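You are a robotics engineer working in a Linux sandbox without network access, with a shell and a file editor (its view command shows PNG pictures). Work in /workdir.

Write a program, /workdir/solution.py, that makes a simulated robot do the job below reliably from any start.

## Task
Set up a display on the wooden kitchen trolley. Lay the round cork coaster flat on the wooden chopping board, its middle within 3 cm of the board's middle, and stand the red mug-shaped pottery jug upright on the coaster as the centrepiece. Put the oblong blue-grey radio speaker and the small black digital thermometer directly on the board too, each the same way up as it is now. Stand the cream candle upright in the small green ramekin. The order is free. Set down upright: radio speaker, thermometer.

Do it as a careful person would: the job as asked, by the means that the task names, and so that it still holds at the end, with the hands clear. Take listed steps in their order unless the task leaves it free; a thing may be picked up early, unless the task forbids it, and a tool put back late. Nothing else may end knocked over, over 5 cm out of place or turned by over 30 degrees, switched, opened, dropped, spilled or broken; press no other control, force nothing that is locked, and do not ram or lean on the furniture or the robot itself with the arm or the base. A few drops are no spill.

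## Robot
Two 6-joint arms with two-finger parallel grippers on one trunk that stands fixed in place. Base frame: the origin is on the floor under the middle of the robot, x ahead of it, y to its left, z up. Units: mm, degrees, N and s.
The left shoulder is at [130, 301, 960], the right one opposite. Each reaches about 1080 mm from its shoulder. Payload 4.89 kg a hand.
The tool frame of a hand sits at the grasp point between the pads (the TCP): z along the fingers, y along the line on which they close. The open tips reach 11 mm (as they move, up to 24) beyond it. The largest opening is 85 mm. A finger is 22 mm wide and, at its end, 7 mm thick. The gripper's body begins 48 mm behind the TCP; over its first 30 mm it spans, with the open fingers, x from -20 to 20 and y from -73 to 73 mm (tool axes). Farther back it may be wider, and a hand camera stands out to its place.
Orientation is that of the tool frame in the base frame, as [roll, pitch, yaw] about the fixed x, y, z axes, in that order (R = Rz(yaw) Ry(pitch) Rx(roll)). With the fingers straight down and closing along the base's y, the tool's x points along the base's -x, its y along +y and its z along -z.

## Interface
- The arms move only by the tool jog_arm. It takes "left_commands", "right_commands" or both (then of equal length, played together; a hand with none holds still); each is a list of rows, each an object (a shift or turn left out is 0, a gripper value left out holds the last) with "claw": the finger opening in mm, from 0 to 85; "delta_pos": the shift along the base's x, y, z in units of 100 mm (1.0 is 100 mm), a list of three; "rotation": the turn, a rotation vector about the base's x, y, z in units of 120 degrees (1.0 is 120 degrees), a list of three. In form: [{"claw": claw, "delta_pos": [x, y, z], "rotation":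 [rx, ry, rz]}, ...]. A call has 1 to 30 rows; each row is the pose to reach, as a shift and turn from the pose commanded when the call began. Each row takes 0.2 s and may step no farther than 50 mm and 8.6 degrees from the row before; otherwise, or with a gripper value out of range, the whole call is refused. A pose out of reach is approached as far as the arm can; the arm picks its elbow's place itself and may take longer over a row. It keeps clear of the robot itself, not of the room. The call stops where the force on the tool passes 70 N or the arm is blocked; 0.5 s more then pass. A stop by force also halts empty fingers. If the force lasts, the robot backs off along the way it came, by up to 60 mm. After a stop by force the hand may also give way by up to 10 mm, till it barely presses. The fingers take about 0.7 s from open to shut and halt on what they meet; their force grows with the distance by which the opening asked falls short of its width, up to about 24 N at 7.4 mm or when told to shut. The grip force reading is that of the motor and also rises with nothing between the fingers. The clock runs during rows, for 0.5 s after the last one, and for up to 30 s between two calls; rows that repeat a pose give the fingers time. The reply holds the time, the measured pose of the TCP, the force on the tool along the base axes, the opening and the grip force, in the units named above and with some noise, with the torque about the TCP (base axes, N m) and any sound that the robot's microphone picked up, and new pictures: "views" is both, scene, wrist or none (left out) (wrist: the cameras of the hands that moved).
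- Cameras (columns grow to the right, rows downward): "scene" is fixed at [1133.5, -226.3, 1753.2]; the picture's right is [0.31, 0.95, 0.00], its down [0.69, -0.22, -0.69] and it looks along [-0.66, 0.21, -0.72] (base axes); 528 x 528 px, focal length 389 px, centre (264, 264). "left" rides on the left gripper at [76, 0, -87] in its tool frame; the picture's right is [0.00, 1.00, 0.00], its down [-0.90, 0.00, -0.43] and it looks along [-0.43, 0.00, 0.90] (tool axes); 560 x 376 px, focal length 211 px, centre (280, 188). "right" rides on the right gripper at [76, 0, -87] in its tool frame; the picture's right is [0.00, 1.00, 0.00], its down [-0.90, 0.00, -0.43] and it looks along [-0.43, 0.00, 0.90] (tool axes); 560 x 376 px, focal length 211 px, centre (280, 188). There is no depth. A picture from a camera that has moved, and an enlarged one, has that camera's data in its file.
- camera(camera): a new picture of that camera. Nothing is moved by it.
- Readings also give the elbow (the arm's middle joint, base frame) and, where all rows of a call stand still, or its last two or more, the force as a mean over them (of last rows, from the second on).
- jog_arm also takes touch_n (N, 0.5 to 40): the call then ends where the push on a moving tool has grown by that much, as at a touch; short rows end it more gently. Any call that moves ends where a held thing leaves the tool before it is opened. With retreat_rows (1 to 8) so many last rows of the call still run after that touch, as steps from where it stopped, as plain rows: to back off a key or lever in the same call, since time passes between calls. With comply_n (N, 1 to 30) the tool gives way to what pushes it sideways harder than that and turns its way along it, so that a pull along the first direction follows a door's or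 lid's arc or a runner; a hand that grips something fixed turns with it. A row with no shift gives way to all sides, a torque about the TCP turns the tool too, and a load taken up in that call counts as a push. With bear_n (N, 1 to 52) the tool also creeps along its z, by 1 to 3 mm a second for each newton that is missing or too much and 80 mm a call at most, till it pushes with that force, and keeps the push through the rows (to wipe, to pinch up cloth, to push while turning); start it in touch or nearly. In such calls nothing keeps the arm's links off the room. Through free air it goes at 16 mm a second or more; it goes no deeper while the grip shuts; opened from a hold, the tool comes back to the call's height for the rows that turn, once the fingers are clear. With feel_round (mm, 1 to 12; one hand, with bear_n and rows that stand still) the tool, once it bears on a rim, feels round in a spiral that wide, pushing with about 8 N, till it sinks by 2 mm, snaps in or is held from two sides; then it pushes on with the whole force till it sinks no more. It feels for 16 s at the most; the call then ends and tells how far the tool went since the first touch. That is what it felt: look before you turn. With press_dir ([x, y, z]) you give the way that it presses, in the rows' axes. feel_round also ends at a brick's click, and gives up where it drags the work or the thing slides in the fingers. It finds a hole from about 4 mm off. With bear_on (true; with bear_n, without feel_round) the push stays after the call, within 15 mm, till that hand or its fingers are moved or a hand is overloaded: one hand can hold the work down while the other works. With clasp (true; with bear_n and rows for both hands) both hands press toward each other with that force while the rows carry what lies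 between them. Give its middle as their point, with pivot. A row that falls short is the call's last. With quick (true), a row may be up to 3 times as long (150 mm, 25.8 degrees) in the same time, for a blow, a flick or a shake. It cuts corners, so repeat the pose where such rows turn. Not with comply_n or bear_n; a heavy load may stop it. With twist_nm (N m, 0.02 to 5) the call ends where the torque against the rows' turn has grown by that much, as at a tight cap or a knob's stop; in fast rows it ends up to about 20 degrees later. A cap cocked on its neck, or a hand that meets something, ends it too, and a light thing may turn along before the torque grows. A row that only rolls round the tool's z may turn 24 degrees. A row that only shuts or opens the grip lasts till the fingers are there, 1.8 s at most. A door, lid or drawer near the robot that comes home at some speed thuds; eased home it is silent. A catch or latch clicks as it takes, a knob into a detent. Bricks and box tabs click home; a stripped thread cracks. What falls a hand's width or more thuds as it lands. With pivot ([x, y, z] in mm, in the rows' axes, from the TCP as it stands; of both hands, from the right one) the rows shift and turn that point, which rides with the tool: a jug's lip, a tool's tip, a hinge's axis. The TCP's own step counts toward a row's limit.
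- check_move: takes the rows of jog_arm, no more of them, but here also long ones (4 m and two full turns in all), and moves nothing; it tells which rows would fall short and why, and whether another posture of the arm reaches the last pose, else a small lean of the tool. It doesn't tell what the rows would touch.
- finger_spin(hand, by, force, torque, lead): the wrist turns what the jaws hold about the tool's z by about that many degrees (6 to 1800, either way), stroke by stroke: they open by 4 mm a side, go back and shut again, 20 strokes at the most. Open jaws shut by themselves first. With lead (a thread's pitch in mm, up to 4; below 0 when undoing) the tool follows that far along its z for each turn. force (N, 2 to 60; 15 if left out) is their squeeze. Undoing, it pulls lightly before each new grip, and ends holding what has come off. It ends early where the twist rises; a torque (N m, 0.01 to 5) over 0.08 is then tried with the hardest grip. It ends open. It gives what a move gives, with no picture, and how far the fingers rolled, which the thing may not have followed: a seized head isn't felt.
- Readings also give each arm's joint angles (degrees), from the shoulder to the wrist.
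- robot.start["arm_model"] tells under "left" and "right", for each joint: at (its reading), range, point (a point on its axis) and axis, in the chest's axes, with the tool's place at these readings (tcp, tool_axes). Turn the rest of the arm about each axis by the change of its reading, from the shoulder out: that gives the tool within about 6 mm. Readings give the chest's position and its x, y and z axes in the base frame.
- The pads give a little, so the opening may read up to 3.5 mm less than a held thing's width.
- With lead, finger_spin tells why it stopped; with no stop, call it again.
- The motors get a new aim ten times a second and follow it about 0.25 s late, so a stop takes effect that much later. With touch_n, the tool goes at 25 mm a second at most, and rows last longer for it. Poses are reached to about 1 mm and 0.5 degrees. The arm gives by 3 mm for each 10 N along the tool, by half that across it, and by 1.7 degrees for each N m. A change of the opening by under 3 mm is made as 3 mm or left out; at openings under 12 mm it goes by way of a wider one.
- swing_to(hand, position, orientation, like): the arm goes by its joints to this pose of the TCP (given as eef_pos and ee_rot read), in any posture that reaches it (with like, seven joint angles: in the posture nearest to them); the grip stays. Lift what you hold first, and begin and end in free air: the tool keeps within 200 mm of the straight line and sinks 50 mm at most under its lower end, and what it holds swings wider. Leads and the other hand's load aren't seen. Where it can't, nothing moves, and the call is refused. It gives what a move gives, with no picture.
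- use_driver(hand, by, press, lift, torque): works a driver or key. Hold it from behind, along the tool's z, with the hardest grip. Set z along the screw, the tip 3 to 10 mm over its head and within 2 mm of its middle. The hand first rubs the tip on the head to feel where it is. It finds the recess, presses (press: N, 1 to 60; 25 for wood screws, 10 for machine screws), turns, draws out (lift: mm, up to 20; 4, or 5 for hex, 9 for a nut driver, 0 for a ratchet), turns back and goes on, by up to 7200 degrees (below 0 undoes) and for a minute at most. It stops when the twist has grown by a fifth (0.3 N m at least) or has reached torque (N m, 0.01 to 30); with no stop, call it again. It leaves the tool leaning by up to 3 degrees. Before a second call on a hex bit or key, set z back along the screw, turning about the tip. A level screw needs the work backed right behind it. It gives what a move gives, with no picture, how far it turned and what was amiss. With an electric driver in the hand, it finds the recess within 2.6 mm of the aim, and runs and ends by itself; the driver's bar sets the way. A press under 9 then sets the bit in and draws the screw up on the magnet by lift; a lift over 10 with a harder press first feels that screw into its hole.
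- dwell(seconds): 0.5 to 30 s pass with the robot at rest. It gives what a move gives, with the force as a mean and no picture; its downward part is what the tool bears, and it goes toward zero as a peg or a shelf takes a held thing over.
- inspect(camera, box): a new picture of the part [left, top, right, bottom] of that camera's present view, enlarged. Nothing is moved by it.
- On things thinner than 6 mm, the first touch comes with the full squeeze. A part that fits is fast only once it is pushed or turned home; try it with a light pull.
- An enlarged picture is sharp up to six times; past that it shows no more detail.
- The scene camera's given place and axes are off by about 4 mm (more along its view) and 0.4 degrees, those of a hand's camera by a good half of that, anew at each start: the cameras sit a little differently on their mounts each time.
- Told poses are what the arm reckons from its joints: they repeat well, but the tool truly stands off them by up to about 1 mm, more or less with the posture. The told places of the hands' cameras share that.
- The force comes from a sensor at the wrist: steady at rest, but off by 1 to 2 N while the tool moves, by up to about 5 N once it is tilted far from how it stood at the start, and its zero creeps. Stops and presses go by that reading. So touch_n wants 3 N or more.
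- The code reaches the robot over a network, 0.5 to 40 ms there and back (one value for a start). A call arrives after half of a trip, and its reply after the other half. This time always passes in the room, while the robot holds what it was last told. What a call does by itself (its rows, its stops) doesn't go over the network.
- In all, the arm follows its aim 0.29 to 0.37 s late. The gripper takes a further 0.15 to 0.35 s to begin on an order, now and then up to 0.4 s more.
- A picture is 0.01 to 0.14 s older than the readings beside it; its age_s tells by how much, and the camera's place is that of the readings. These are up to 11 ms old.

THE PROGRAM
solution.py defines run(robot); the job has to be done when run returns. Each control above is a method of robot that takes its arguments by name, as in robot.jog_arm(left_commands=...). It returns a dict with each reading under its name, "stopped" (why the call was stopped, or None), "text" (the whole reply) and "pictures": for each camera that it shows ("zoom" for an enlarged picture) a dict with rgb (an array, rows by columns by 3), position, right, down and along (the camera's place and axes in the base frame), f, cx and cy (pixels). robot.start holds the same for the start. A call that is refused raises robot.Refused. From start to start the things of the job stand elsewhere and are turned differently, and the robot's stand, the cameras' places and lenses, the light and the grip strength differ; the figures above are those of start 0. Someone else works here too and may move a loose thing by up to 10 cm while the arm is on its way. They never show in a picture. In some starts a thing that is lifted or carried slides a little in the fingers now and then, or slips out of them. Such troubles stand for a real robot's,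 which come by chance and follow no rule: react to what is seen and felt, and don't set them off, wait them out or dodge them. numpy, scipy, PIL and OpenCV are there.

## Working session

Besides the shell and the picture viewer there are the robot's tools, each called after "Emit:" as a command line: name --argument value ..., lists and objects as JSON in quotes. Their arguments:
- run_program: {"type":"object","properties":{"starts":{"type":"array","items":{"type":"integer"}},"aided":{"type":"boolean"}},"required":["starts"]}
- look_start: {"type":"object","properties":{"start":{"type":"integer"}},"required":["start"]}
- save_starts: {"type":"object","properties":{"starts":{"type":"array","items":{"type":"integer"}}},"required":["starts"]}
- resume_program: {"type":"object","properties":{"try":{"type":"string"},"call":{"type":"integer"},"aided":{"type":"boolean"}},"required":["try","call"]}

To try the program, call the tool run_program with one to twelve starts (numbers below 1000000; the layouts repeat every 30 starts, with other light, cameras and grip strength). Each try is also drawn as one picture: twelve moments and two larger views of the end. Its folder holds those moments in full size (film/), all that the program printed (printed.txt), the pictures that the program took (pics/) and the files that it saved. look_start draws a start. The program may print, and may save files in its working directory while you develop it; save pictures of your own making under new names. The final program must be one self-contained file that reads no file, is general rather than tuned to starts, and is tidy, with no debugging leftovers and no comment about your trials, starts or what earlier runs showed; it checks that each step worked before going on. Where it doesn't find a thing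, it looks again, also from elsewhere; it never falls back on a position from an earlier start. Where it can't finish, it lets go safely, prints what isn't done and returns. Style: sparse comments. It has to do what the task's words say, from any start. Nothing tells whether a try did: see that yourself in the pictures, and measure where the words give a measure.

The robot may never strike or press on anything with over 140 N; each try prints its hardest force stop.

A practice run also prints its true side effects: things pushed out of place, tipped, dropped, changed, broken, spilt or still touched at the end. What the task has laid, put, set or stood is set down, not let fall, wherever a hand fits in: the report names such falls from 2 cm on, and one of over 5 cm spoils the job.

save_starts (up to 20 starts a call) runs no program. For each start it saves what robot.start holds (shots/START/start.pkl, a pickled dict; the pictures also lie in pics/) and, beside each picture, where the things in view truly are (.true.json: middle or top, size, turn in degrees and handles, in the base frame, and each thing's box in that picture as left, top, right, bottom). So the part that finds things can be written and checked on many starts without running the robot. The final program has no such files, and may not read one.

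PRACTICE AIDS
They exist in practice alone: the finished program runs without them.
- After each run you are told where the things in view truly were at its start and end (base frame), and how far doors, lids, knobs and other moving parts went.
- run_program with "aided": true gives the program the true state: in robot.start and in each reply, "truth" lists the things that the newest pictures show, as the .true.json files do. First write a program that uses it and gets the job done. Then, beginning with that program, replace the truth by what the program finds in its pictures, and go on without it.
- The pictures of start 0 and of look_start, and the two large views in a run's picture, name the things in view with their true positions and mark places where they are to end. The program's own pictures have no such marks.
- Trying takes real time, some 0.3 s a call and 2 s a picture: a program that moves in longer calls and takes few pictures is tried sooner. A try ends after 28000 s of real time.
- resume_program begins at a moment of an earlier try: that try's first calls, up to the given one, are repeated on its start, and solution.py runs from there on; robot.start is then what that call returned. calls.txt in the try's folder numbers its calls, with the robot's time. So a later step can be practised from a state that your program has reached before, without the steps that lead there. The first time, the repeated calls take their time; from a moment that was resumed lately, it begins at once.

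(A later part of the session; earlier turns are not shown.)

Emit:
run_program --starts '[1,4,9,14,25,26]' --aided true

```text
start 1: the program ran to its end; ended at 1146 s after 592 calls; force stops 0; side effects: table mat doesn't lie flat; picture: runs/018_start1/film.png
truly, at the start (base frame, mm): cork coaster middle [765.0, 150.0, 902.0], turned 0.0 degrees; chopping board middle [496.0, 202.0, 909.0], turned -174.0 degrees; pottery jug middle [770.0, 321.0, 950.0], turned 90.0 degrees; radio speaker middle [420.0, 545.0, 931.0], turned 0.0 degrees; room thermometer middle [329.0, 404.0, 927.0], turned 153.0 degrees; candle middle [417.0, 450.0, 950.0], turned -33.0 degrees; ramekin middle [583.0, 437.0, 922.0], turned -31.0 degrees; cocoa sachet middle [685.0, 511.0, 971.0], turned -69.0 degrees; cocoa sachet middle [698.0, 540.0, 974.0], turned -159.0 degrees; cocoa sachet middle [714.0, 498.0, 974.0], turned 21.0 degrees; sachet tin middle [706.0, 519.0, 957.0], turned -2.0 degrees; cocoa sachet middle [727.0, 527.0, 971.0], turned 111.0 degrees; onion middle [713.0, 427.0, 932.0], turned 0.0 degrees
truly, at the end (base frame, mm): cork coaster middle [745.0, 101.0, 913.0], turned -11.0 degrees; chopping board middle [497.0, 202.0, 909.0], turned -174.0 degrees; pottery jug middle [771.0, 321.0, 950.0], turned 90.0 degrees; radio speaker middle [420.0, 545.0, 931.0], turned 0.0 degrees; room thermometer middle [329.0, 404.0, 927.0], turned 153.0 degrees; candle middle [417.0, 450.0, 950.0], turned -33.0 degrees; ramekin middle [583.0, 437.0, 922.0], turned -31.0 degrees; cocoa sachet middle [685.0, 511.0, 971.0], turned -69.0 degrees; cocoa sachet middle [714.0, 498.0, 974.0], turned 21.0 degrees; cocoa sachet middle [698.0, 540.0, 974.0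], turned -159.0 degrees; wooden spoon middle [864.0, 500.0, 1043.0], turned -180.0 degrees; cocoa sachet middle [727.0, 527.0, 971.0], turned 111.0 degrees; wooden turner middle [885.0, 465.0, 1042.0], turned -126.0 degrees; sachet tin middle [706.0, 519.0, 957.0], turned -2.0 degrees; onion middle [714.0, 427.0, 932.0], turned 0.0 degrees
truly, parts that move: kitchen trolley drawer slides from 0 (shut) to 280 (open) mm: 0 at the start, 0 to 0 on the way, 0 at the end
Looking again: staged drop.
Looking again: the coaster does not slide to the edge.
Looking again: the coaster does not slide to the edge.
Looking again: the coaster does not slide to the edge.
Looking again: the coaster does not slide to the edge.
Looking again: the coaster does not slide to the edge.
Not done: coaster

start 4: the program ran to its end; ended at 209 s after 101 calls; force stops 1, the hardest at 70 N; side effects: none; picture: runs/018_start4/film.png
truly, at the start (base frame, mm): cork coaster middle [815.0, 150.0, 902.0], turned 0.0 degrees; chopping board middle [523.0, 237.0, 909.0], turned 179.0 degrees; pottery jug middle [811.0, 291.0, 950.0], turned 69.0 degrees; radio speaker middle [470.0, 545.0, 931.0], turned 0.0 degrees; room thermometer middle [433.0, 483.0, 927.0], turned -179.0 degrees; candle middle [505.0, 426.0, 950.0], turned -9.0 degrees; ramekin middle [655.0, 464.0, 922.0], turned 176.0 degrees; cocoa sachet middle [735.0, 511.0, 971.0], turned -69.0 degrees; cocoa sachet middle [748.0, 540.0, 974.0], turned -159.0 degrees; cocoa sachet middle [764.0, 498.0, 974.0], turned 21.0 degrees; sachet tin middle [756.0, 519.0, 957.0], turned -2.0 degrees; cocoa sachet middle [777.0, 527.0, 971.0], turned 111.0 degrees; onion middle [763.0, 427.0, 932.0], turned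 0.0 degrees
truly, at the end (base frame, mm): cork coaster middle [524.0, 235.0, 920.0], turned -4.0 degrees; chopping board middle [523.0, 238.0, 909.0], turned 179.0 degrees; pottery jug middle [811.0, 291.0, 950.0], turned 69.0 degrees; radio speaker middle [470.0, 546.0, 931.0], turned 0.0 degrees; room thermometer middle [433.0, 484.0, 927.0], turned -179.0 degrees; candle middle [505.0, 427.0, 950.0], turned -9.0 degrees; ramekin middle [655.0, 465.0, 922.0], turned 176.0 degrees; wooden turner middle [935.0, 465.0, 1042.0], turned -126.0 degrees; wooden spoon middle [914.0, 500.0, 1043.0], turned -180.0 degrees; cocoa sachet middle [763.0, 499.0, 974.0], turned 21.0 degrees; cocoa sachet middle [734.0, 512.0, 971.0], turned -69.0 degrees; onion middle [763.0, 428.0, 932.0], turned 0.0 degrees; cocoa sachet middle [747.0, 541.0, 974.0], turned -159.0 degrees; wooden spoon middle [976.0, 464.0, 1043.0], turned -60.0 degrees; cocoa sachet middle [777.0, 528.0, 971.0], turned 111.0 degrees; nylon spoon middle [935.0, 535.0, 1039.0], turned 120.0 degrees
truly, parts that move: kitchen trolley drawer slides from 0 (shut) to 280 (open) mm: 0 at the start, 0 to 0 on the way, 0 at the end
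Looking again: staged drop.
The display is set up.

start 9: the program ran to its end; ended at 250 s after 117 calls; force stops 0; side effects: none; picture: runs/018_start9/film.png
truly, at the start (base frame, mm): cork coaster middle [792.0, 106.0, 902.0], turned -104.0 degrees; chopping board middle [492.0, 156.0, 909.0], turned 175.0 degrees; pottery jug middle [820.0, 271.0, 950.0], turned 90.0 degrees; radio speaker middle [470.0, 495.0, 931.0], turned 0.0 degrees; room thermometer middle [341.0, 438.0, 927.0], turned -101.0 degrees; candle middle [463.0, 404.0, 950.0], turned 104.0 degrees; ramekin middle [618.0, 424.0, 922.0], turned 171.0 degrees; cocoa sachet middle [735.0, 461.0, 971.0], turned -69.0 degrees; cocoa sachet middle [748.0, 490.0, 974.0], turned -159.0 degrees; cocoa sachet middle [764.0, 448.0, 974.0], turned 21.0 degrees; sachet tin middle [756.0, 469.0, 957.0], turned -2.0 degrees; cocoa sachet middle [777.0, 477.0, 971.0], turned 111.0 degrees; onion middle [763.0, 377.0, 932.0], turned 0.0 degrees; kitchen trolley drawer middle [590.0, 209.0, 804.0], slid to 0.0 (shut 0.0, open 280.0)
truly, at the end (base frame, mm): cork coaster middle [493.0, 156.0, 920.0], turned -99.0 degrees; chopping board middle [492.0, 156.0, 909.0], turned 175.0 degrees; pottery jug middle [820.0, 271.0, 950.0], turned 90.0 degrees; radio speaker middle [470.0, 495.0, 931.0], turned 0.0 degrees; room thermometer middle [341.0, 438.0, 927.0], turned -101.0 degrees; candle middle [463.0, 404.0, 950.0], turned 104.0 degrees; ramekin middle [618.0, 424.0, 922.0], turned 171.0 degrees; cocoa sachet middle [764.0, 448.0, 974.0], turned 21.0 degrees; cocoa sachet middle [735.0, 461.0, 971.0], turned -69.0 degrees; cocoa sachet middle [748.0, 490.0, 974.0], turned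 -159.0 degrees; cocoa sachet middle [777.0, 477.0, 971.0], turned 111.0 degrees; onion middle [763.0, 377.0, 932.0], turned 0.0 degrees; sachet tin middle [756.0, 469.0, 957.0], turned -2.0 degrees; white wine bottle middle [1012.0, 335.0, 1050.0], turned 25.0 degrees
truly, parts that move: kitchen trolley drawer slides from 0 (shut) to 280 (open) mm: 0 at the start, 0 to 0 on the way, 0 at the end
Looking again: staged drop.
Looking again: the coaster is not where it was expected.
The display is set up.

start 14: the program ran to its end; ended at 1094 s after 560 calls; force stops 0; side effects: table mat doesn't lie flat; picture: runs/018_start14/film.png
truly, at the start (base frame, mm): cork coaster middle [815.0, 100.0, 902.0], turned 0.0 degrees; chopping board middle [559.0, 206.0, 909.0], turned -2.0 degrees; pottery jug middle [820.0, 271.0, 950.0], turned 90.0 degrees; radio speaker middle [470.0, 495.0, 931.0], turned 0.0 degrees; room thermometer middle [352.0, 416.0, 927.0], turned 113.0 degrees; candle middle [460.0, 409.0, 950.0], turned 121.0 degrees; ramekin middle [630.0, 469.0, 922.0], turned -135.0 degrees; cocoa sachet middle [735.0, 461.0, 971.0], turned -69.0 degrees; cocoa sachet middle [748.0, 490.0, 974.0], turned -159.0 degrees; cocoa sachet middle [764.0, 448.0, 974.0], turned 21.0 degrees; cocoa sachet middle [777.0, 477.0, 971.0], turned 111.0 degrees; sachet tin middle [756.0, 469.0, 957.0], turned -2.0 degrees; onion middle [763.0, 377.0, 932.0], turned 0.0 degrees; wooden spoon middle [914.0, 450.0, 1043.0], turned -180.0 degrees; kitchen trolley drawer middle [590.0, 209.0, 804.0], slid to 0.0 (shut 0.0, open 280.0); wooden turner middle [935.0, 415.0, 1042.0], turned -126.0 degrees
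truly, at the end (base frame, mm): cork coaster middle [788.0, 53.0, 913.0], turned -3.0 degrees; chopping board middle [559.0, 207.0, 909.0], turned -2.0 degrees; pottery jug middle [820.0, 273.0, 950.0], turned 90.0 degrees; radio speaker middle [469.0, 496.0, 931.0], turned 0.0 degrees; room thermometer middle [351.0, 416.0, 927.0], turned 114.0 degrees; candle middle [459.0, 410.0, 950.0], turned 121.0 degrees; ramekin middle [629.0, 470.0, 922.0], turned -134.0 degrees; cocoa sachet middle [734.0, 463.0, 971.0], turned -69.0 degrees; cocoa sachet middle [747.0, 492.0, 974.0], turned -159.0 degrees; cocoa sachet middle [763.0, 450.0, 974.0], turned 21.0 degrees; cocoa sachet middle [776.0, 479.0, 971.0], turned 111.0 degrees; sachet tin middle [755.0, 471.0, 957.0], turned -2.0 degrees; wooden spoon middle [914.0, 450.0, 1043.0], turned -180.0 degrees; onion middle [763.0, 379.0, 932.0], turned 0.0 degrees; wooden turner middle [935.0, 415.0, 1042.0], turned -126.0 degrees; nylon spoon middle [935.0, 485.0, 1039.0], turned 120.0 degrees
truly, parts that move: kitchen trolley drawer slides from 0 (shut) to 280 (open) mm: 0 at the start, 0 to 0 on the way, 0 at the end
Looking again: staged drop.
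Looking again: the coaster does not slide to the edge.
Looking again: the coaster does not slide to the edge.
Looking again: the coaster does not slide to the edge.
Looking again: the coaster does not slide to the edge.
Looking again: the coaster does not slide to the edge.
Not done: coaster

start 25: the program ran to its end; ended at 1182 s after 618 calls; force stops 0; side effects: table mat doesn't lie flat; picture: runs/018_start25/film.png
truly, at the start (base frame, mm): cork coaster middle [815.0, 150.0, 902.0], turned 0.0 degrees; chopping board middle [559.0, 256.0, 909.0], turned -2.0 degrees; pottery jug middle [820.0, 321.0, 950.0], turned 90.0 degrees; radio speaker middle [403.0, 556.0, 931.0], turned 177.0 degrees; room thermometer middle [478.0, 483.0, 927.0], turned 3.0 degrees; candle middle [552.0, 475.0, 950.0], turned -90.0 degrees; ramekin middle [640.0, 490.0, 922.0], turned 0.0 degrees
truly, at the end (base frame, mm): cork coaster middle [782.0, 110.0, 914.0], turned -9.0 degrees; chopping board middle [560.0, 256.0, 909.0], turned -2.0 degrees; pottery jug middle [820.0, 321.0, 950.0], turned 90.0 degrees; radio speaker middle [403.0, 556.0, 931.0], turned 177.0 degrees; room thermometer middle [478.0, 483.0, 927.0], turned 3.0 degrees; candle middle [552.0, 475.0, 950.0], turned -90.0 degrees; ramekin middle [640.0, 490.0, 922.0], turned 0.0 degrees; cocoa sachet middle [735.0, 511.0, 971.0], turned -69.0 degrees; cocoa sachet middle [764.0, 498.0, 974.0], turned 21.0 degrees; cocoa sachet middle [748.0, 540.0, 974.0], turned -159.0 degrees; cocoa sachet middle [777.0, 527.0, 971.0], turned 111.0 degrees; sachet tin middle [756.0, 519.0, 957.0], turned -2.0 degrees; wooden spoon middle [914.0, 500.0, 1043.0], turned -180.0 degrees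; onion middle [764.0, 427.0, 932.0], turned 0.0 degrees; wooden turner middle [935.0, 465.0, 1042.0], turned -126.0 degrees; nylon spoon middle [935.0, 535.0, 1039.0], turned 120.0 degrees
truly, parts that move: kitchen trolley drawer slides from 0 (shut) to 280 (open) mm: 0 at the start, 0 to 0 on the way, 0 at the end
Looking again: staged drop.
Looking again: the coaster does not slide to the edge.
Looking again: the coaster does not slide to the edge.
Looking again: the coaster does not slide to the edge.
Looking again: the coaster does not slide to the edge.
Looking again: the coaster does not slide to the edge.
Not done: coaster

start 26: the program ran to its end; ended at 207 s after 99 calls; force stops 1, the hardest at 70 N; side effects: none; picture: runs/018_start26/film.png
truly, at the start (base frame, mm): cork coaster middle [765.0, 150.0, 902.0], turned 0.0 degrees; chopping board middle [509.0, 256.0, 909.0], turned -2.0 degrees; pottery jug middle [770.0, 321.0, 950.0], turned 90.0 degrees; radio speaker middle [420.0, 545.0, 931.0], turned 0.0 degrees; room thermometer middle [294.0, 455.0, 927.0], turned -45.0 degrees; candle middle [402.0, 465.0, 950.0], turned 68.0 degrees; ramekin middle [582.0, 532.0, 922.0], turned 17.0 degrees; cocoa sachet middle [685.0, 511.0, 971.0], turned -69.0 degrees; cocoa sachet middle [698.0, 540.0, 974.0], turned -159.0 degrees; cocoa sachet middle [714.0, 498.0, 974.0], turned 21.0 degrees; sachet tin middle [706.0, 519.0, 957.0], turned -2.0 degrees; cocoa sachet middle [727.0, 527.0, 971.0], turned 111.0 degrees; onion middle [713.0, 427.0, 932.0], turned 0.0 degrees; wooden spoon middle [864.0, 500.0, 1043.0], turned -180.0 degrees; wooden turner middle [885.0, 465.0, 1042.0], turned -126.0 degrees
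truly, at the end (base frame, mm): cork coaster middle [513.0, 250.0, 920.0], turned -3.0 degrees; chopping board middle [509.0, 257.0, 909.0], turned -2.0 degrees; pottery jug middle [770.0, 321.0, 950.0], turned 90.0 degrees; radio speaker middle [420.0, 545.0, 931.0], turned 0.0 degrees; room thermometer middle [293.0, 455.0, 927.0], turned -45.0 degrees; candle middle [402.0, 465.0, 950.0], turned 68.0 degrees; ramekin middle [582.0, 532.0, 922.0], turned 17.0 degrees; wooden turner middle [885.0, 465.0, 1042.0], turned -126.0 degrees; wooden spoon middle [864.0, 500.0, 1043.0], turned -180.0 degrees; wooden spoon middle [926.0, 464.0, 1043.0], turned -60.0 degrees; cocoa sachet middle [713.0, 499.0, 974.0], turned 21.0 degrees; cocoa sachet middle [684.0, 512.0, 971.0], turned -69.0 degrees; nylon spoon middle [885.0, 535.0, 1039.0], turned 120.0 degrees; onion middle [713.0, 428.0, 932.0], turned 0.0 degrees; cocoa sachet middle [727.0, 528.0, 971.0], turned 111.0 degrees; nylon spoon middle [950.0, 500.0, 1057.0], turned 0.0 degrees
truly, parts that move: kitchen trolley drawer slides from 0 (shut) to 280 (open) mm: 0 at the start, 0 to 0 on the way, 0 at the end
Looking again: staged drop.
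The display is set up.
```

```bash
cd /workdir && for s in 25 4; do echo == $s; awk '/STAGE/{f=1} f' runs/018_start$s/log.txt | grep -v "search\|LOC[2-9] True [^c]\|LOC. True cand\|picture" | sed 's/ T \[[^]]*\]//' | head -52 | cut -c1-175; done; grep -h -B3 "passed 70\|over 70\|70 N" runs/018_start26/log.txt | cut -c1-200
```

```text
== 25
 45  101.0 STAGE d 19.122203854336675
 46  102.7   jog r 5   [752.8, 84.9, 981.6] [118.1, 0.1, 157.6] F [3.4, -1.5, 0.1] gap 4.8  
 46  102.7    TRUE coaster [769.0, 129.0, 956.0] yaw -3.0 tilt 28 foot [923.0, 989.0]
 47  104.3   jog r 3  claw=30.0 [752.8, 84.9, 981.5] [118.1, 0.1, 157.6] F [3.5, -1.6, 0.2] gap 29.9  
 47  104.3    TRUE coaster [771.0, 122.0, 938.0] yaw -18.0 tilt 48 foot [884.0, 992.0]
 48  106.0   jog r 5   [737.0, 48.7, 1002.5] [118.1, 0.1, 157.6] F [3.7, -1.7, 0.6] gap 29.9  
 48  106.0    TRUE coaster [768.0, 113.0, 916.0] yaw -8.0 tilt 17 foot [898.0, 935.0]
 48  106.0 TROUBLE lay_coaster staged drop
 49  107.5   jog r 4   [737.0, 48.3, 1075.3] [118.1, 0.1, 157.6] F [3.6, -2.0, 0.3] gap 29.9  
 50  111.6   jog r 17   [450.7, -400.0, 1200.1] [179.8, -0.1, 179.9] F [0.2, -0.1, -0.2] gap 29.9  
 50  111.6 > survey
 51  112.9   jog l 3   [500.0, 399.5, 1300.0] [179.9, -0.1, 179.8] F [-0.1, -0.2, -0.4] gap 84.8  
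 52  114.2   jog l 3  claw=85.0 [500.0, 399.5, 1300.0] [179.9, -0.1, 179.8] F [-0.4, -0.4, -0.4] gap 84.8  
 53  116.5   jog l 8   [400.3, 305.2, 1299.9] [-179.8, 0.1, 179.8] F [0.3, 0.0, -0.6] gap 84.8  
 55  119.6   jog l 12   [679.6, 305.5, 1299.4] [-179.8, -0.1, -179.8] F [-0.5, 0.0, -0.7] gap 84.8  
 56  119.6   LOC2 True coaster tilt16 [769.9 111.5 913.9] yaw 0 score 0.80 err [ 1.9 -1.5] 
 56  119.6 UPDATE True board  [560.9 254.9 900. ] yaw -2 score 0.92 err [ 1.9 -1.1] -0 | trolley  [595.4 330.  900. ] yaw -2 score 0.62  ['tin', 'onion']
 56  119.6 > place_coaster
 56  119.6 > overhang_coaster
 56  119.6 > hover coaster
 57  127.9   jog l 12   [740.0, 111.0, 1075.9] [179.8, 0.2, 179.9] F [-0.2, 0.4, -0.1] gap 84.8  
 58  127.9   LOC1 True coaster tilt16 [768.9 111.7 914. ] yaw 0 score 0.78 err [ 0.9 -1.3] 
 58  127.9 > drag_coaster [ 43.6 -21.3   0. ] 15
 59  130.3   jog l 3  claw=20.0 [739.9, 111.0, 1076.0] [179.8, 0.2, 179.9] F [0.0, 0.6, -0.1] gap 20.1  
 60  132.2   jog l 6   [757.7, 118.3, 1054.7] [179.9, -0.3, 179.9] F [-0.2, 0.2, -0.2] gap 19.6  
 61  137.0   jog l 7 {'touch_n': 4.0}  [757.1, 118.1, 961.9] [179.9, -0.3, 179.9] F [-0.2, 0.0, 0.3] gap 19.6  
 62  137.0   LOC1 True coaster tilt16 [769.  111.7 914.2] yaw 0 score 0.60 err [ 1.  -1.3] 
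 63  138.7   jog l 4 {'touch_n': 3}  [757.2, 117.9, 947.0] [179.9, -0.3, 179.9] F [0.1, -0.2, 1.0] gap 20.1 STOP stopped in row 3 (left hand): the force on the tool changed by
 63  138.7    TRUE coaster [768.0, 113.0, 920.0] yaw -8.0 tilt 0 foot [917.0, 923.0]
 64  140.2   jog l 4 {'bear_n': 6}  [757.1, 117.9, 947.0] [179.9, -0.2, 179.9] F [-0.1, 0.4, 5.5] gap 20.1  
 65  143.2   jog l 12 {'bear_n': 6}  [800.4, 96.9, 937.2] [179.8, -0.3, 179.9] F [-0.8, 1.0, 2.7] gap 20.1  
 65  143.2    TRUE coaster [773.0, 111.0, 915.0] yaw -9.0 tilt 15 foot [898.0, 932.0]
 66  145.3   jog l 7   [800.4, 96.7, 1036.2] [179.9, -0.3, 179.9] F [0.3, -0.4, -0.5] gap 20.1  
 67  147.4   jog l 3  claw=85.0 [800.4, 96.8, 1036.1] [179.9, -0.3, 179.9] F [-0.2, -0.4, -0.6] gap 85.2  
 67  147.4 > hover coaster
 68  149.3   jog l 6   [774.3, 94.2, 1074.7] [179.9, -0.1, 179.9] F [0.1, 0.1, -0.5] gap 85.2  
 69  149.3   LOC1 True coaster tilt15 [774.3 109.2 912.8] yaw 0 score 0.81 err [ 0.3 -1.8] 
 70  151.8   jog l 6   [744.0, 109.7, 1074.7] [179.9, -0.1, 179.9] F [0.5, -0.3, -0.1] gap 85.2  
 71  151.8   LOC1 True coaster tilt15 [774.3 109.1 913.1] yaw 0 score 0.74 err [ 0.3 -1.9] 
 71  151.8 > drag_coaster [ 38.2 -18.6   0. ] 15
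 72  153.8   jog l 3  claw=20.0 [744.0, 109.6, 1074.7] [179.9, -0.1, 179.9] F [0.2, -0.3, -0.6] gap 19.6  
 73  155.7   jog l 6   [762.7, 115.5, 1054.6] [-179.6, 0.2, -179.6] F [0.2, 0.0, -0.5] gap 19.6  
 74  160.6   jog l 7 {'touch_n': 4.0}  [762.6, 115.4, 961.4] [-179.6, 0.2, -179.6] F [-0.4, 0.1, -0.3] gap 19.6  
 75  160.6   LOC1 True coaster tilt15 [774.7 109.  913.1] yaw 0 score 0.63 err [ 0.7 -2. ] 
 76  162.3   jog l 4 {'touch_n': 3}  [762.3, 115.3, 946.9] [-179.7, 0.2, -179.6] F [0.2, 0.2, 1.0] gap 19.6 STOP stopped in row 3 (left hand): the force on the tool changed by
 76  162.3    TRUE coaster [774.0, 111.0, 920.0] yaw -8.0 tilt 0 foot [918.0, 923.0]
 77  163.7   jog l 4 {'bear_n': 6}  [762.3, 115.2, 946.7] [-179.8, 0.2, -179.6] F [-0.6, 0.0, 7.9] gap 19.6  
 78  166.6   jog l 11 {'bear_n': 6}  [800.4, 96.9, 937.5] [-179.8, 0.1, -179.6] F [-1.5, 1.4, 6.0] gap 20.1  
 78  166.6    TRUE coaster [775.0, 110.0, 915.0] yaw -9.0 tilt 15 foot [898.0, 932.0]
 79  168.7   jog l 7   [800.6, 96.9, 1035.1] [-179.6, 0.2, -179.6] F [-0.3, 0.1, -1.1] gap 19.6  
 80  170.8   jog l 3  claw=85.0 [800.6, 96.8, 1035.1] [-179.6, 0.2, -179.6] F [-0.2, 0.1, -1.0] gap 84.8  
 80  170.8 > hover coaster
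== 4
 45  101.8 STAGE d 1.9112640590462346
 46  104.0   jog r 8   [699.3, 101.6, 982.3] [117.9, -0.1, 157.8] F [-1.0, -0.3, 0.0] gap 5.3  
 46  104.0    TRUE coaster [719.0, 144.0, 957.0] yaw -3.0 tilt 28 foot [925.0, 990.0]
 47  105.7   jog r 3  claw=30.0 [699.3, 101.5, 982.3] [117.9, -0.1, 157.8] F [-1.3, -0.5, 0.3] gap 30.0  
 47  105.7    TRUE coaster [723.0, 138.0, 939.0] yaw -21.0 tilt 51 foot [885.0, 993.0]
 48  107.3   jog r 5   [683.8, 65.2, 1003.1] [117.9, -0.1, 157.8] F [-1.0, 0.2, -0.2] gap 30.0  
 48  107.3    TRUE coaster [718.0, 130.0, 920.0] yaw -5.0 tilt 0 foot [918.0, 923.0]
 48  107.3 TROUBLE lay_coaster staged drop
 49  108.8   jog r 4   [683.9, 65.1, 1075.4] [117.9, -0.1, 157.8] F [-1.4, -0.2, -0.1] gap 30.0  
 50  112.8   jog r 17   [449.9, -400.2, 1199.9] [-179.9, -0.1, -179.9] F [0.1, 0.6, 0.4] gap 30.0  
 50  112.8 > survey
 51  114.0   jog l 3   [499.7, 399.4, 1300.1] [-179.8, 0.1, -179.9] F [-0.1, 0.3, -0.7] gap 85.2  
 52  115.3   jog l 3  claw=85.0 [499.7, 399.4, 1300.1] [-179.8, 0.1, -179.9] F [0.0, 0.2, -0.6] gap 85.2  
 53  117.5   jog l 8   [400.1, 305.9, 1300.3] [180.0, -0.3, 179.6] F [0.0, 0.3, -0.1] gap 85.2  
 55  120.6   jog l 12   [679.7, 304.5, 1299.6] [179.9, 0.1, -179.8] F [-0.2, 0.2, -0.2] gap 85.2  
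 56  120.6   LOC2 True coaster  [715.6 129.7 918. ] yaw 0 score 0.90 err [-2.4 -0.3] 
 56  120.6 UPDATE True board  [521.2 236.6 900. ] yaw -1 score 0.87 err [-1.8 -0.4] 0 | trolley  [590.5 330.6 900. ] yaw -2 score 0.56  ['tin', 'onion']
 56  120.6 > place_coaster
 56  120.6 > hover coaster
 57  127.9   jog l 12   [685.4, 129.9, 1075.4] [-179.7, 0.0, -179.8] F [0.3, 0.6, -0.1] gap 85.2  
 58  127.9   LOC1 True coaster  [714.8 131.1 918. ] yaw 0 score 0.93 err [-3.2  1.1] 
 58  127.9 > drag_coaster [-212.9  116.     0. ] -12
 59  130.0   jog l 3  claw=20.0 [685.4, 129.9, 1075.5] [-179.7, 0.0, -179.8] F [0.2, 0.4, -0.2] gap 19.7  
 60  131.9   jog l 6   [704.7, 137.1, 1054.5] [179.8, 0.0, 179.7] F [-0.1, 0.0, 0.4] gap 19.7  
 61  136.6   jog l 7 {'touch_n': 4.0}  [704.0, 136.9, 962.7] [179.8, 0.0, 179.7] F [-0.2, 0.1, 0.2] gap 19.7  
 62  136.6   LOC1 True coaster  [716.5 130.7 918. ] yaw 0 score 0.82 err [-1.5  0.7] 
 63  138.3   jog l 4 {'touch_n': 3}  [704.0, 136.7, 947.0] [179.8, 0.0, 179.7] F [-0.4, 0.2, 1.2] gap 19.7 STOP stopped in row 3 (left hand): the force on the tool changed by 
 64  139.7   jog l 4 {'bear_n': 6}  [703.9, 136.7, 946.9] [179.9, 0.0, 179.7] F [-1.2, 0.6, 6.2] gap 19.7  
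 65  144.7   jog l 22 {'bear_n': 6}  [617.7, 183.9, 946.6] [180.0, 0.3, 179.8] F [-0.7, 0.0, 15.8] gap 19.7  
 65  144.7    TRUE coaster [653.0, 164.0, 920.0] yaw -5.0 tilt 0 foot [918.0, 923.0]
 66  149.8   jog l 22 {'bear_n': 6}  [531.0, 231.3, 946.8] [180.0, 0.3, 179.8] F [3.1, -0.4, 5.8] gap 19.7  
 66  149.8    TRUE coaster [582.0, 203.0, 921.0] yaw -4.0 tilt 0 foot [918.0, 924.0]
 67  151.1   jog l 11 {'bear_n': 6}  [520.5, 236.4, 946.9] [-179.9, 0.2, 179.7] F [-0.5, -0.4, 0.0] gap 19.7 STOP stopped in row 5 (left hand): the force on the tool passed it
 67  151.1    TRUE coaster [574.0, 207.0, 920.0] yaw -4.0 tilt 0 foot [918.0, 923.0]
 68  153.1   jog l 7   [520.5, 236.4, 1047.2] [-179.9, 0.2, 179.7] F [0.0, 0.1, -0.2] gap 19.7  
 69  155.4   jog l 3  claw=85.0 [520.5, 236.4, 1047.2] [-179.9, 0.2, 179.7] F [-0.2, 0.3, -0.2] gap 85.2  
 69  155.4 > hover coaster
 70  157.2   jog l 6   [514.7, 223.8, 1074.5] [-179.9, 0.2, 179.7] F [0.2, 0.6, -0.6] gap 85.2  
 71  157.2   LOC1 True coaster  [571.  207.7 918. ] yaw 0 score 0.90 err [-3.   0.7] 
 72  159.5   jog l 6   [540.9, 208.1, 1075.0] [-179.9, -0.3, -179.8] F [-0.4, 0.5, 0.0] gap 85.2  
 73  159.5   LOC1 True coaster  [570.9 208.  918. ] yaw 0 score 0.90 err [-3.1  1. ] 
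 73  159.5 > drag_coaster [-54.7  31.4   0. ] -12
 74  161.9   jog l 3  claw=20.0 [540.8, 208.1, 1075.1] [-179.9, -0.3, -179.8] F [-0.4, 0.3, 0.0] gap 19.9  
 75  163.7   jog l 6   [560.3, 214.0, 1055.1] [179.6, 0.1, -179.8] F [-0.2, 0.1, 0.0] gap 19.9  
 76  168.5   jog l 7 {'touch_n': 4.0}  [560.6, 213.7, 962.9] [179.6, 0.2, -179.8] F [-0.3, 0.2, 0.3] gap 19.9  
 77  168.5   LOC1 True coaster  [572.3 208.1 918. ] yaw 0 score 0.67 err [-1.7  1.1] 
 78  170.1   jog l 4 {'touch_n': 3}  [560.5, 213.7, 947.1] [179.6, 0.1, -179.8] F [0.1, 0.6, 2.0] gap 19.7 STOP stopped in row 3 (left hand): the force on the tool changed by 
 79  171.6   jog l 4 {'bear_n': 6}  [560.5, 213.7, 947.0] [179.7, 0.1, -179.8] F [-0.6, 0.6, 5.4] gap 19.7  
 80  175.2   jog l 15 {'bear_n': 6}  [505.7, 245.0, 947.0] [179.8, 0.2, -179.7] F [0.6, -0.1, 5.8] gap 19.9  
 80  175.2    TRUE coaster [533.0, 229.0, 920.0] yaw -4.0 tilt 0 foot [918.0, 923.0]
 81  177.2   jog l 7   [505.7, 245.6, 1044.2] [179.6, 0.2, -179.8] F [-0.1, -0.2, -0.8] gap 19.9  
 82  179.5   jog l 3  claw=85.0 [505.7, 245.6, 1044.2] [179.6, 0.1, -179.8] F [-0.3, 0.1, -0.5] gap 85.2  
 75  167.4   LOC1 True coaster  [529.1 235.7 918. ] yaw 0 score 0.69 err [-0.9 -1.3] 
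 76  169.1   jog l 4 {'touch_n': 3}  [519.3, 244.2, 947.5] [-179.9, 0.0, 179.7] F [-0.4, 0.0, 0.2] T [0.01, -0.08, 0.0] gap 20.0 STOP stopped in row 3 (left hand): the force on the tool changed by as 
 77  170.6   jog l 4 {'bear_n': 6}  [519.2, 244.1, 947.4] [-179.9, 0.0, 179.7] F [-1.5, 0.4, 4.6] T [0.03, -0.05, 0.0] gap 20.0  
 78  171.8   jog l 8 {'bear_n': 6}  [513.2, 250.1, 947.5] [-179.9, -0.1, 179.7] F [-1.0, 0.3, 0.4] T [-0.03, -0.07, 0.01] gap 20.0 STOP stopped in row 4 (left hand): the force on the tool passed its l
```

```bash
cd /workdir && ls runs/018_start26 | grep -v "^v"; sed -n '75,80p' runs/018_start26/calls.txt | cut -c1-400; grep -h "bear_n" runs/01[567]*/log.txt | grep -v "jog l 4 " | sed 's/.*jog l \([0-9]*\).*F \(\[[^]]*\]\).*/\1 \2/' | tr '\n' ' '; echo; awk '/STAGE/{f=1} f' runs/018_start26/log.txt | grep "bear\|TRUE\|drag\|touch_n.: 3" | sed 's/ T \[[^]]*\]//' | cut -c1-200;  awk '/STAGE/{f=1} f' runs/018_start9/log.txt | grep "bear\|TRUE\|drag\|TROUB\|False\|LOC1" | sed 's/ T \[[^]]*\]//' | cut -c1-170
```

```text
calls.txt
film
film.png
log.txt
pics
printed.txt
solution.py
75 167.4 s inspect
76 169.1 s jog_arm
77 170.6 s jog_arm
78 171.8 s jog_arm
79 173.9 s jog_arm
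80 176.0 s jog_arm
15 [0.2, 3.3, 6.3] 5 [0.1, 3.0, 5.7] 15 [-1.2, 3.6, 6.9] 6 [0.6, 2.4, 6.8] 15 [0.1, 2.5, 4.7] 5 [0.2, 3.0, 6.2] 15 [0.1, 3.9, 6.2] 5 [-0.3, 3.6, 6.0] 15 [-0.7, 3.9, 5.9] 5 [0.2, 3.6, 7.3] 15 [-0.3, 3.0, 5.1] 6 [-1.0, 2.2, 6.6] 15 [-0.2, 2.9, 6.1] 6 [0.6, 2.9, 5.8] 15 [0.3, 3.7, 5.9] 6 [0.4, 3.7, 6.3] 11 [-0.4, 3.0, 5.6] 15 [0.0, 2.7, 5.1] 6 [-0.2, 3.4, 6.3] 15 [0.2, 3.3, 5.6] 5 [0.1, 3.7, 7.1] 15 [-0.1, 3.9, 6.5] 5 [0.3, 3.8, 6.7] 11 [1.8, 3.6, 6.0] 15 [-1.1, 2.6, 5.5] 5 [0.5, 3.0, 6.0] 15 [0.2, 2.8, 6.4] 5 [-0.3, 3.7, 5.6] 15 [-0.2, 3.2, 4.7] 6 [-0.3, 3.4, 5.4] 15 [-0.2, 3.2, 5.9] 5 [-0.5, 2.8, 5.0] 22 [-2.1, 3.2, 7.4] 3 [-0.3, 3.7, 7.3] 9 [-0.1, 3.1, 5.8] 15 [-0.5, 3.5, 6.6] 5 [0.4, 3.6, 6.0] 15 [-0.6, 3.4, 5.6] 6 [-0.1, 3.7, 6.8] 15 [-0.5, 3.3, 6.4] 5 [-0.5, 3.3, 6.5] 15 [-0.4, 2.8, 5.2] 5 [0.7, 3.1, 5.9] 15 [0.9, 2.4, 6.0] 6 [0.2, 2.8, 5.6] 15 [-0.3, 3.4, 6.7] 6 [0.1, 3.2, 5.5] 15 [0.4, 3.5, 5.9] 6 [0.7, 3.1, 5.7] 15 [0.0, 3.5, 6.3] 5 [-0.2, 3.9, 6.1] 15 [0.8, 3.2, 6.3] 5 [0.8, 1.9, 4.9] 15 [-0.7, 2.8, 4.6] 5 [-0.3, 3.4, 5.2] 15 [0.5, 2.8, 7.3] 5 [-0.2, 3.0, 6.9] 17 [0.4, 3.2, 6.1] 6 [0.4, 3.4, 5.8] 
 46  102.2    TRUE coaster [701.0, 140.0, 957.0] yaw -2.0 tilt 28 foot [924.0, 990.0]
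 47  103.8    TRUE coaster [700.0, 135.0, 944.0] yaw -3.0 tilt 30 foot [909.0, 979.0]
 48  105.7    TRUE coaster [699.0, 127.0, 920.0] yaw -3.0 tilt 0 foot [918.0, 923.0]
 58  126.6 > drag_coaster [-208.6  142.1    0. ] -12
 63  137.3   jog l 4 {'touch_n': 3}  [687.1, 131.4, 947.5] [179.9, 0.1, -179.9] F [-0.8, -0.1, 1.0] gap 19.6 STOP stopped in row 3 (left hand): the force on the tool changed by as much as was asked; t
 64  138.8   jog l 4 {'bear_n': 6}  [687.0, 131.4, 947.4] [180.0, 0.2, -179.9] F [-1.4, 0.5, 6.4] gap 19.6  
 65  143.8   jog l 22 {'bear_n': 6}  [605.3, 187.0, 947.4] [180.0, 0.2, -179.8] F [0.5, -0.5, 7.9] gap 20.0  
 65  143.8    TRUE coaster [636.0, 167.0, 920.0] yaw -3.0 tilt 0 foot [918.0, 923.0]
 66  148.9   jog l 22 {'bear_n': 6}  [524.1, 242.3, 947.3] [-179.9, 0.4, -179.8] F [2.6, -2.4, 5.4] gap 20.0  
 66  148.9    TRUE coaster [571.0, 211.0, 920.0] yaw -2.0 tilt 0 foot [918.0, 923.0]
 67  152.2   jog l 13 {'bear_n': 6}  [478.9, 273.3, 947.3] [-179.9, 0.4, -179.8] F [2.1, -1.3, 5.5] gap 20.0  
 67  152.2    TRUE coaster [531.0, 237.0, 921.0] yaw -3.0 tilt 1 foot [917.0, 925.0]
 71  158.4 > drag_coaster [-22.3  19.9   0. ] -12
 76  169.1   jog l 4 {'touch_n': 3}  [519.3, 244.2, 947.5] [-179.9, 0.0, 179.7] F [-0.4, 0.0, 0.2] gap 20.0 STOP stopped in row 3 (left hand): the force on the tool changed by as much as was asked; th
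 77  170.6   jog l 4 {'bear_n': 6}  [519.2, 244.1, 947.4] [-179.9, 0.0, 179.7] F [-1.5, 0.4, 4.6] gap 20.0  
 78  171.8   jog l 8 {'bear_n': 6}  [513.2, 250.1, 947.5] [-179.9, -0.1, 179.7] F [-1.0, 0.3, 0.4] gap 20.0 STOP stopped in row 4 (left hand): the force on the tool passed its limit at 70 N (the readi
 78  171.8    TRUE coaster [527.0, 241.0, 920.0] yaw -3.0 tilt 0 foot [918.0, 923.0]
 82  177.8 > drag_coaster [-19.4  15.4   0. ] -12
 87  188.5   jog l 4 {'touch_n': 3}  [515.8, 247.5, 947.4] [-179.9, 0.1, 179.9] F [0.4, 0.0, 0.7] gap 20.0 STOP stopped in row 3 (left hand): the force on the tool changed by as much as was asked; the
 88  190.0   jog l 4 {'bear_n': 6}  [515.7, 247.4, 947.4] [-179.9, 0.1, 179.9] F [-0.7, -0.1, 7.2] gap 20.0  
 89  192.1   jog l 7 {'bear_n': 6}  [496.1, 263.2, 947.5] [-179.8, 0.2, 179.9] F [-0.9, -0.5, 9.0] gap 20.0  
 89  192.1    TRUE coaster [514.0, 250.0, 920.0] yaw -3.0 tilt 0 foot [918.0, 923.0]
 46  102.6    TRUE coaster [685.0, 87.0, 957.0] yaw -102.0 tilt 28 foot [928.0, 986.0]
 47  104.2    TRUE coaster [684.0, 83.0, 944.0] yaw -102.0 tilt 30 foot [913.0, 975.0]
 48  106.0    TRUE coaster [685.0, 75.0, 921.0] yaw -105.0 tilt 15 foot [903.0, 938.0]
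 48  106.0 TROUBLE lay_coaster staged drop
 58  126.3   LOC1 True coaster tilt21 [685.6  76.2 917.5] yaw 0 score 0.80 err [0.6 1.2] 
 58  126.3 > drag_coaster [ 57.1 -33.4   0. ] 15
 61  134.8    TRUE coaster [777.0, 87.0, 902.0] yaw -99.0 tilt 0 foot [900.0, 905.0]
 62  134.8   LOC1 False coaster tilt21 [685.6  76.2 917.5] yaw 0 score 0.80 err [-91.4 -10.8] 
 62  134.8 TROUBLE drag_coaster the coaster is not where it was expected
 70  153.2   LOC1 True coaster  [776.9  89.4 900. ] yaw 0 score 0.85 err [-0.1  2.4] 
 70  153.2 > drag_coaster [ -2.8 -50.3   0. ] 15
 74  162.8   LOC1 True coaster  [777.1  89.5 900. ] yaw 0 score 0.78 err [0.1 2.5] 
 76  165.9   jog l 4 {'bear_n': 6}  [777.7, 104.7, 928.8] [180.0, 0.1, 180.0] F [-0.3, 0.2, 6.4] gap 20.0  
 77  169.1   jog l 13 {'bear_n': 6}  [775.1, 55.4, 928.9] [179.8, 0.1, 180.0] F [0.9, 2.8, 5.3] gap 20.5  
 77  169.1    TRUE coaster [776.0, 52.0, 902.0] yaw -99.0 tilt 0 foot [900.0, 905.0]
 81  175.2   LOC1 True coaster  [775.5  52.9 900. ] yaw 0 score 0.89 err [-0.5  1.9] 
 81  175.2 > drag_coaster [ -1.4 -10.7   0. ] 15
 85  184.6   LOC1 True coaster  [776.   53.4 900. ] yaw 0 score 0.66 err [-0.   2.4] 
 87  187.7   jog l 4 {'bear_n': 6}  [777.5, 67.6, 928.9] [180.0, 0.0, 180.0] F [-0.5, 0.3, 4.9] gap 20.0  
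 88  189.3   jog l 5 {'bear_n': 6}  [776.7, 58.2, 928.8] [179.8, 0.1, 180.0] F [1.1, 2.6, 5.5] gap 20.0  
 88  189.3    TRUE coaster [775.0, 43.0, 902.0] yaw -99.0 tilt 0 foot [900.0, 905.0]
 92  195.4   LOC1 True coaster  [774.6  44.4 900. ] yaw 0 score 0.89 err [-0.4  2.4] 
 97  206.4   LOC1 True coaster  [774.7  44.6 900. ] yaw 0 score 0.77 err [-0.3  2.6] 
100  215.1    TRUE coaster [777.0, 48.0, 945.0] yaw -97.0 tilt 28 foot [914.0, 975.0]
101  220.1    TRUE coaster [551.0, 131.0, 958.0] yaw -97.0 tilt 28 foot [927.0, 989.0]
102  222.2    TRUE coaster [493.0, 153.0, 958.0] yaw -97.0 tilt 28 foot [927.0, 989.0]
103  223.7    TRUE coaster [492.0, 153.0, 943.0] yaw -97.0 tilt 28 foot [913.0, 974.0]
104  225.6    TRUE coaster [490.0, 150.0, 936.0] yaw -98.0 tilt 19 foot [915.0, 957.0]
105  228.6    TRUE coaster [494.0, 158.0, 931.0] yaw -99.0 tilt 13 foot [916.0, 947.0]
106  231.2    TRUE coaster [493.0, 156.0, 920.0] yaw -99.0 tilt 0 foot [918.0, 923.0]
111  240.9   LOC1 True coaster  [492.8 157.8 918. ] yaw 0 score 0.83 err [-0.2  1.8] 
```

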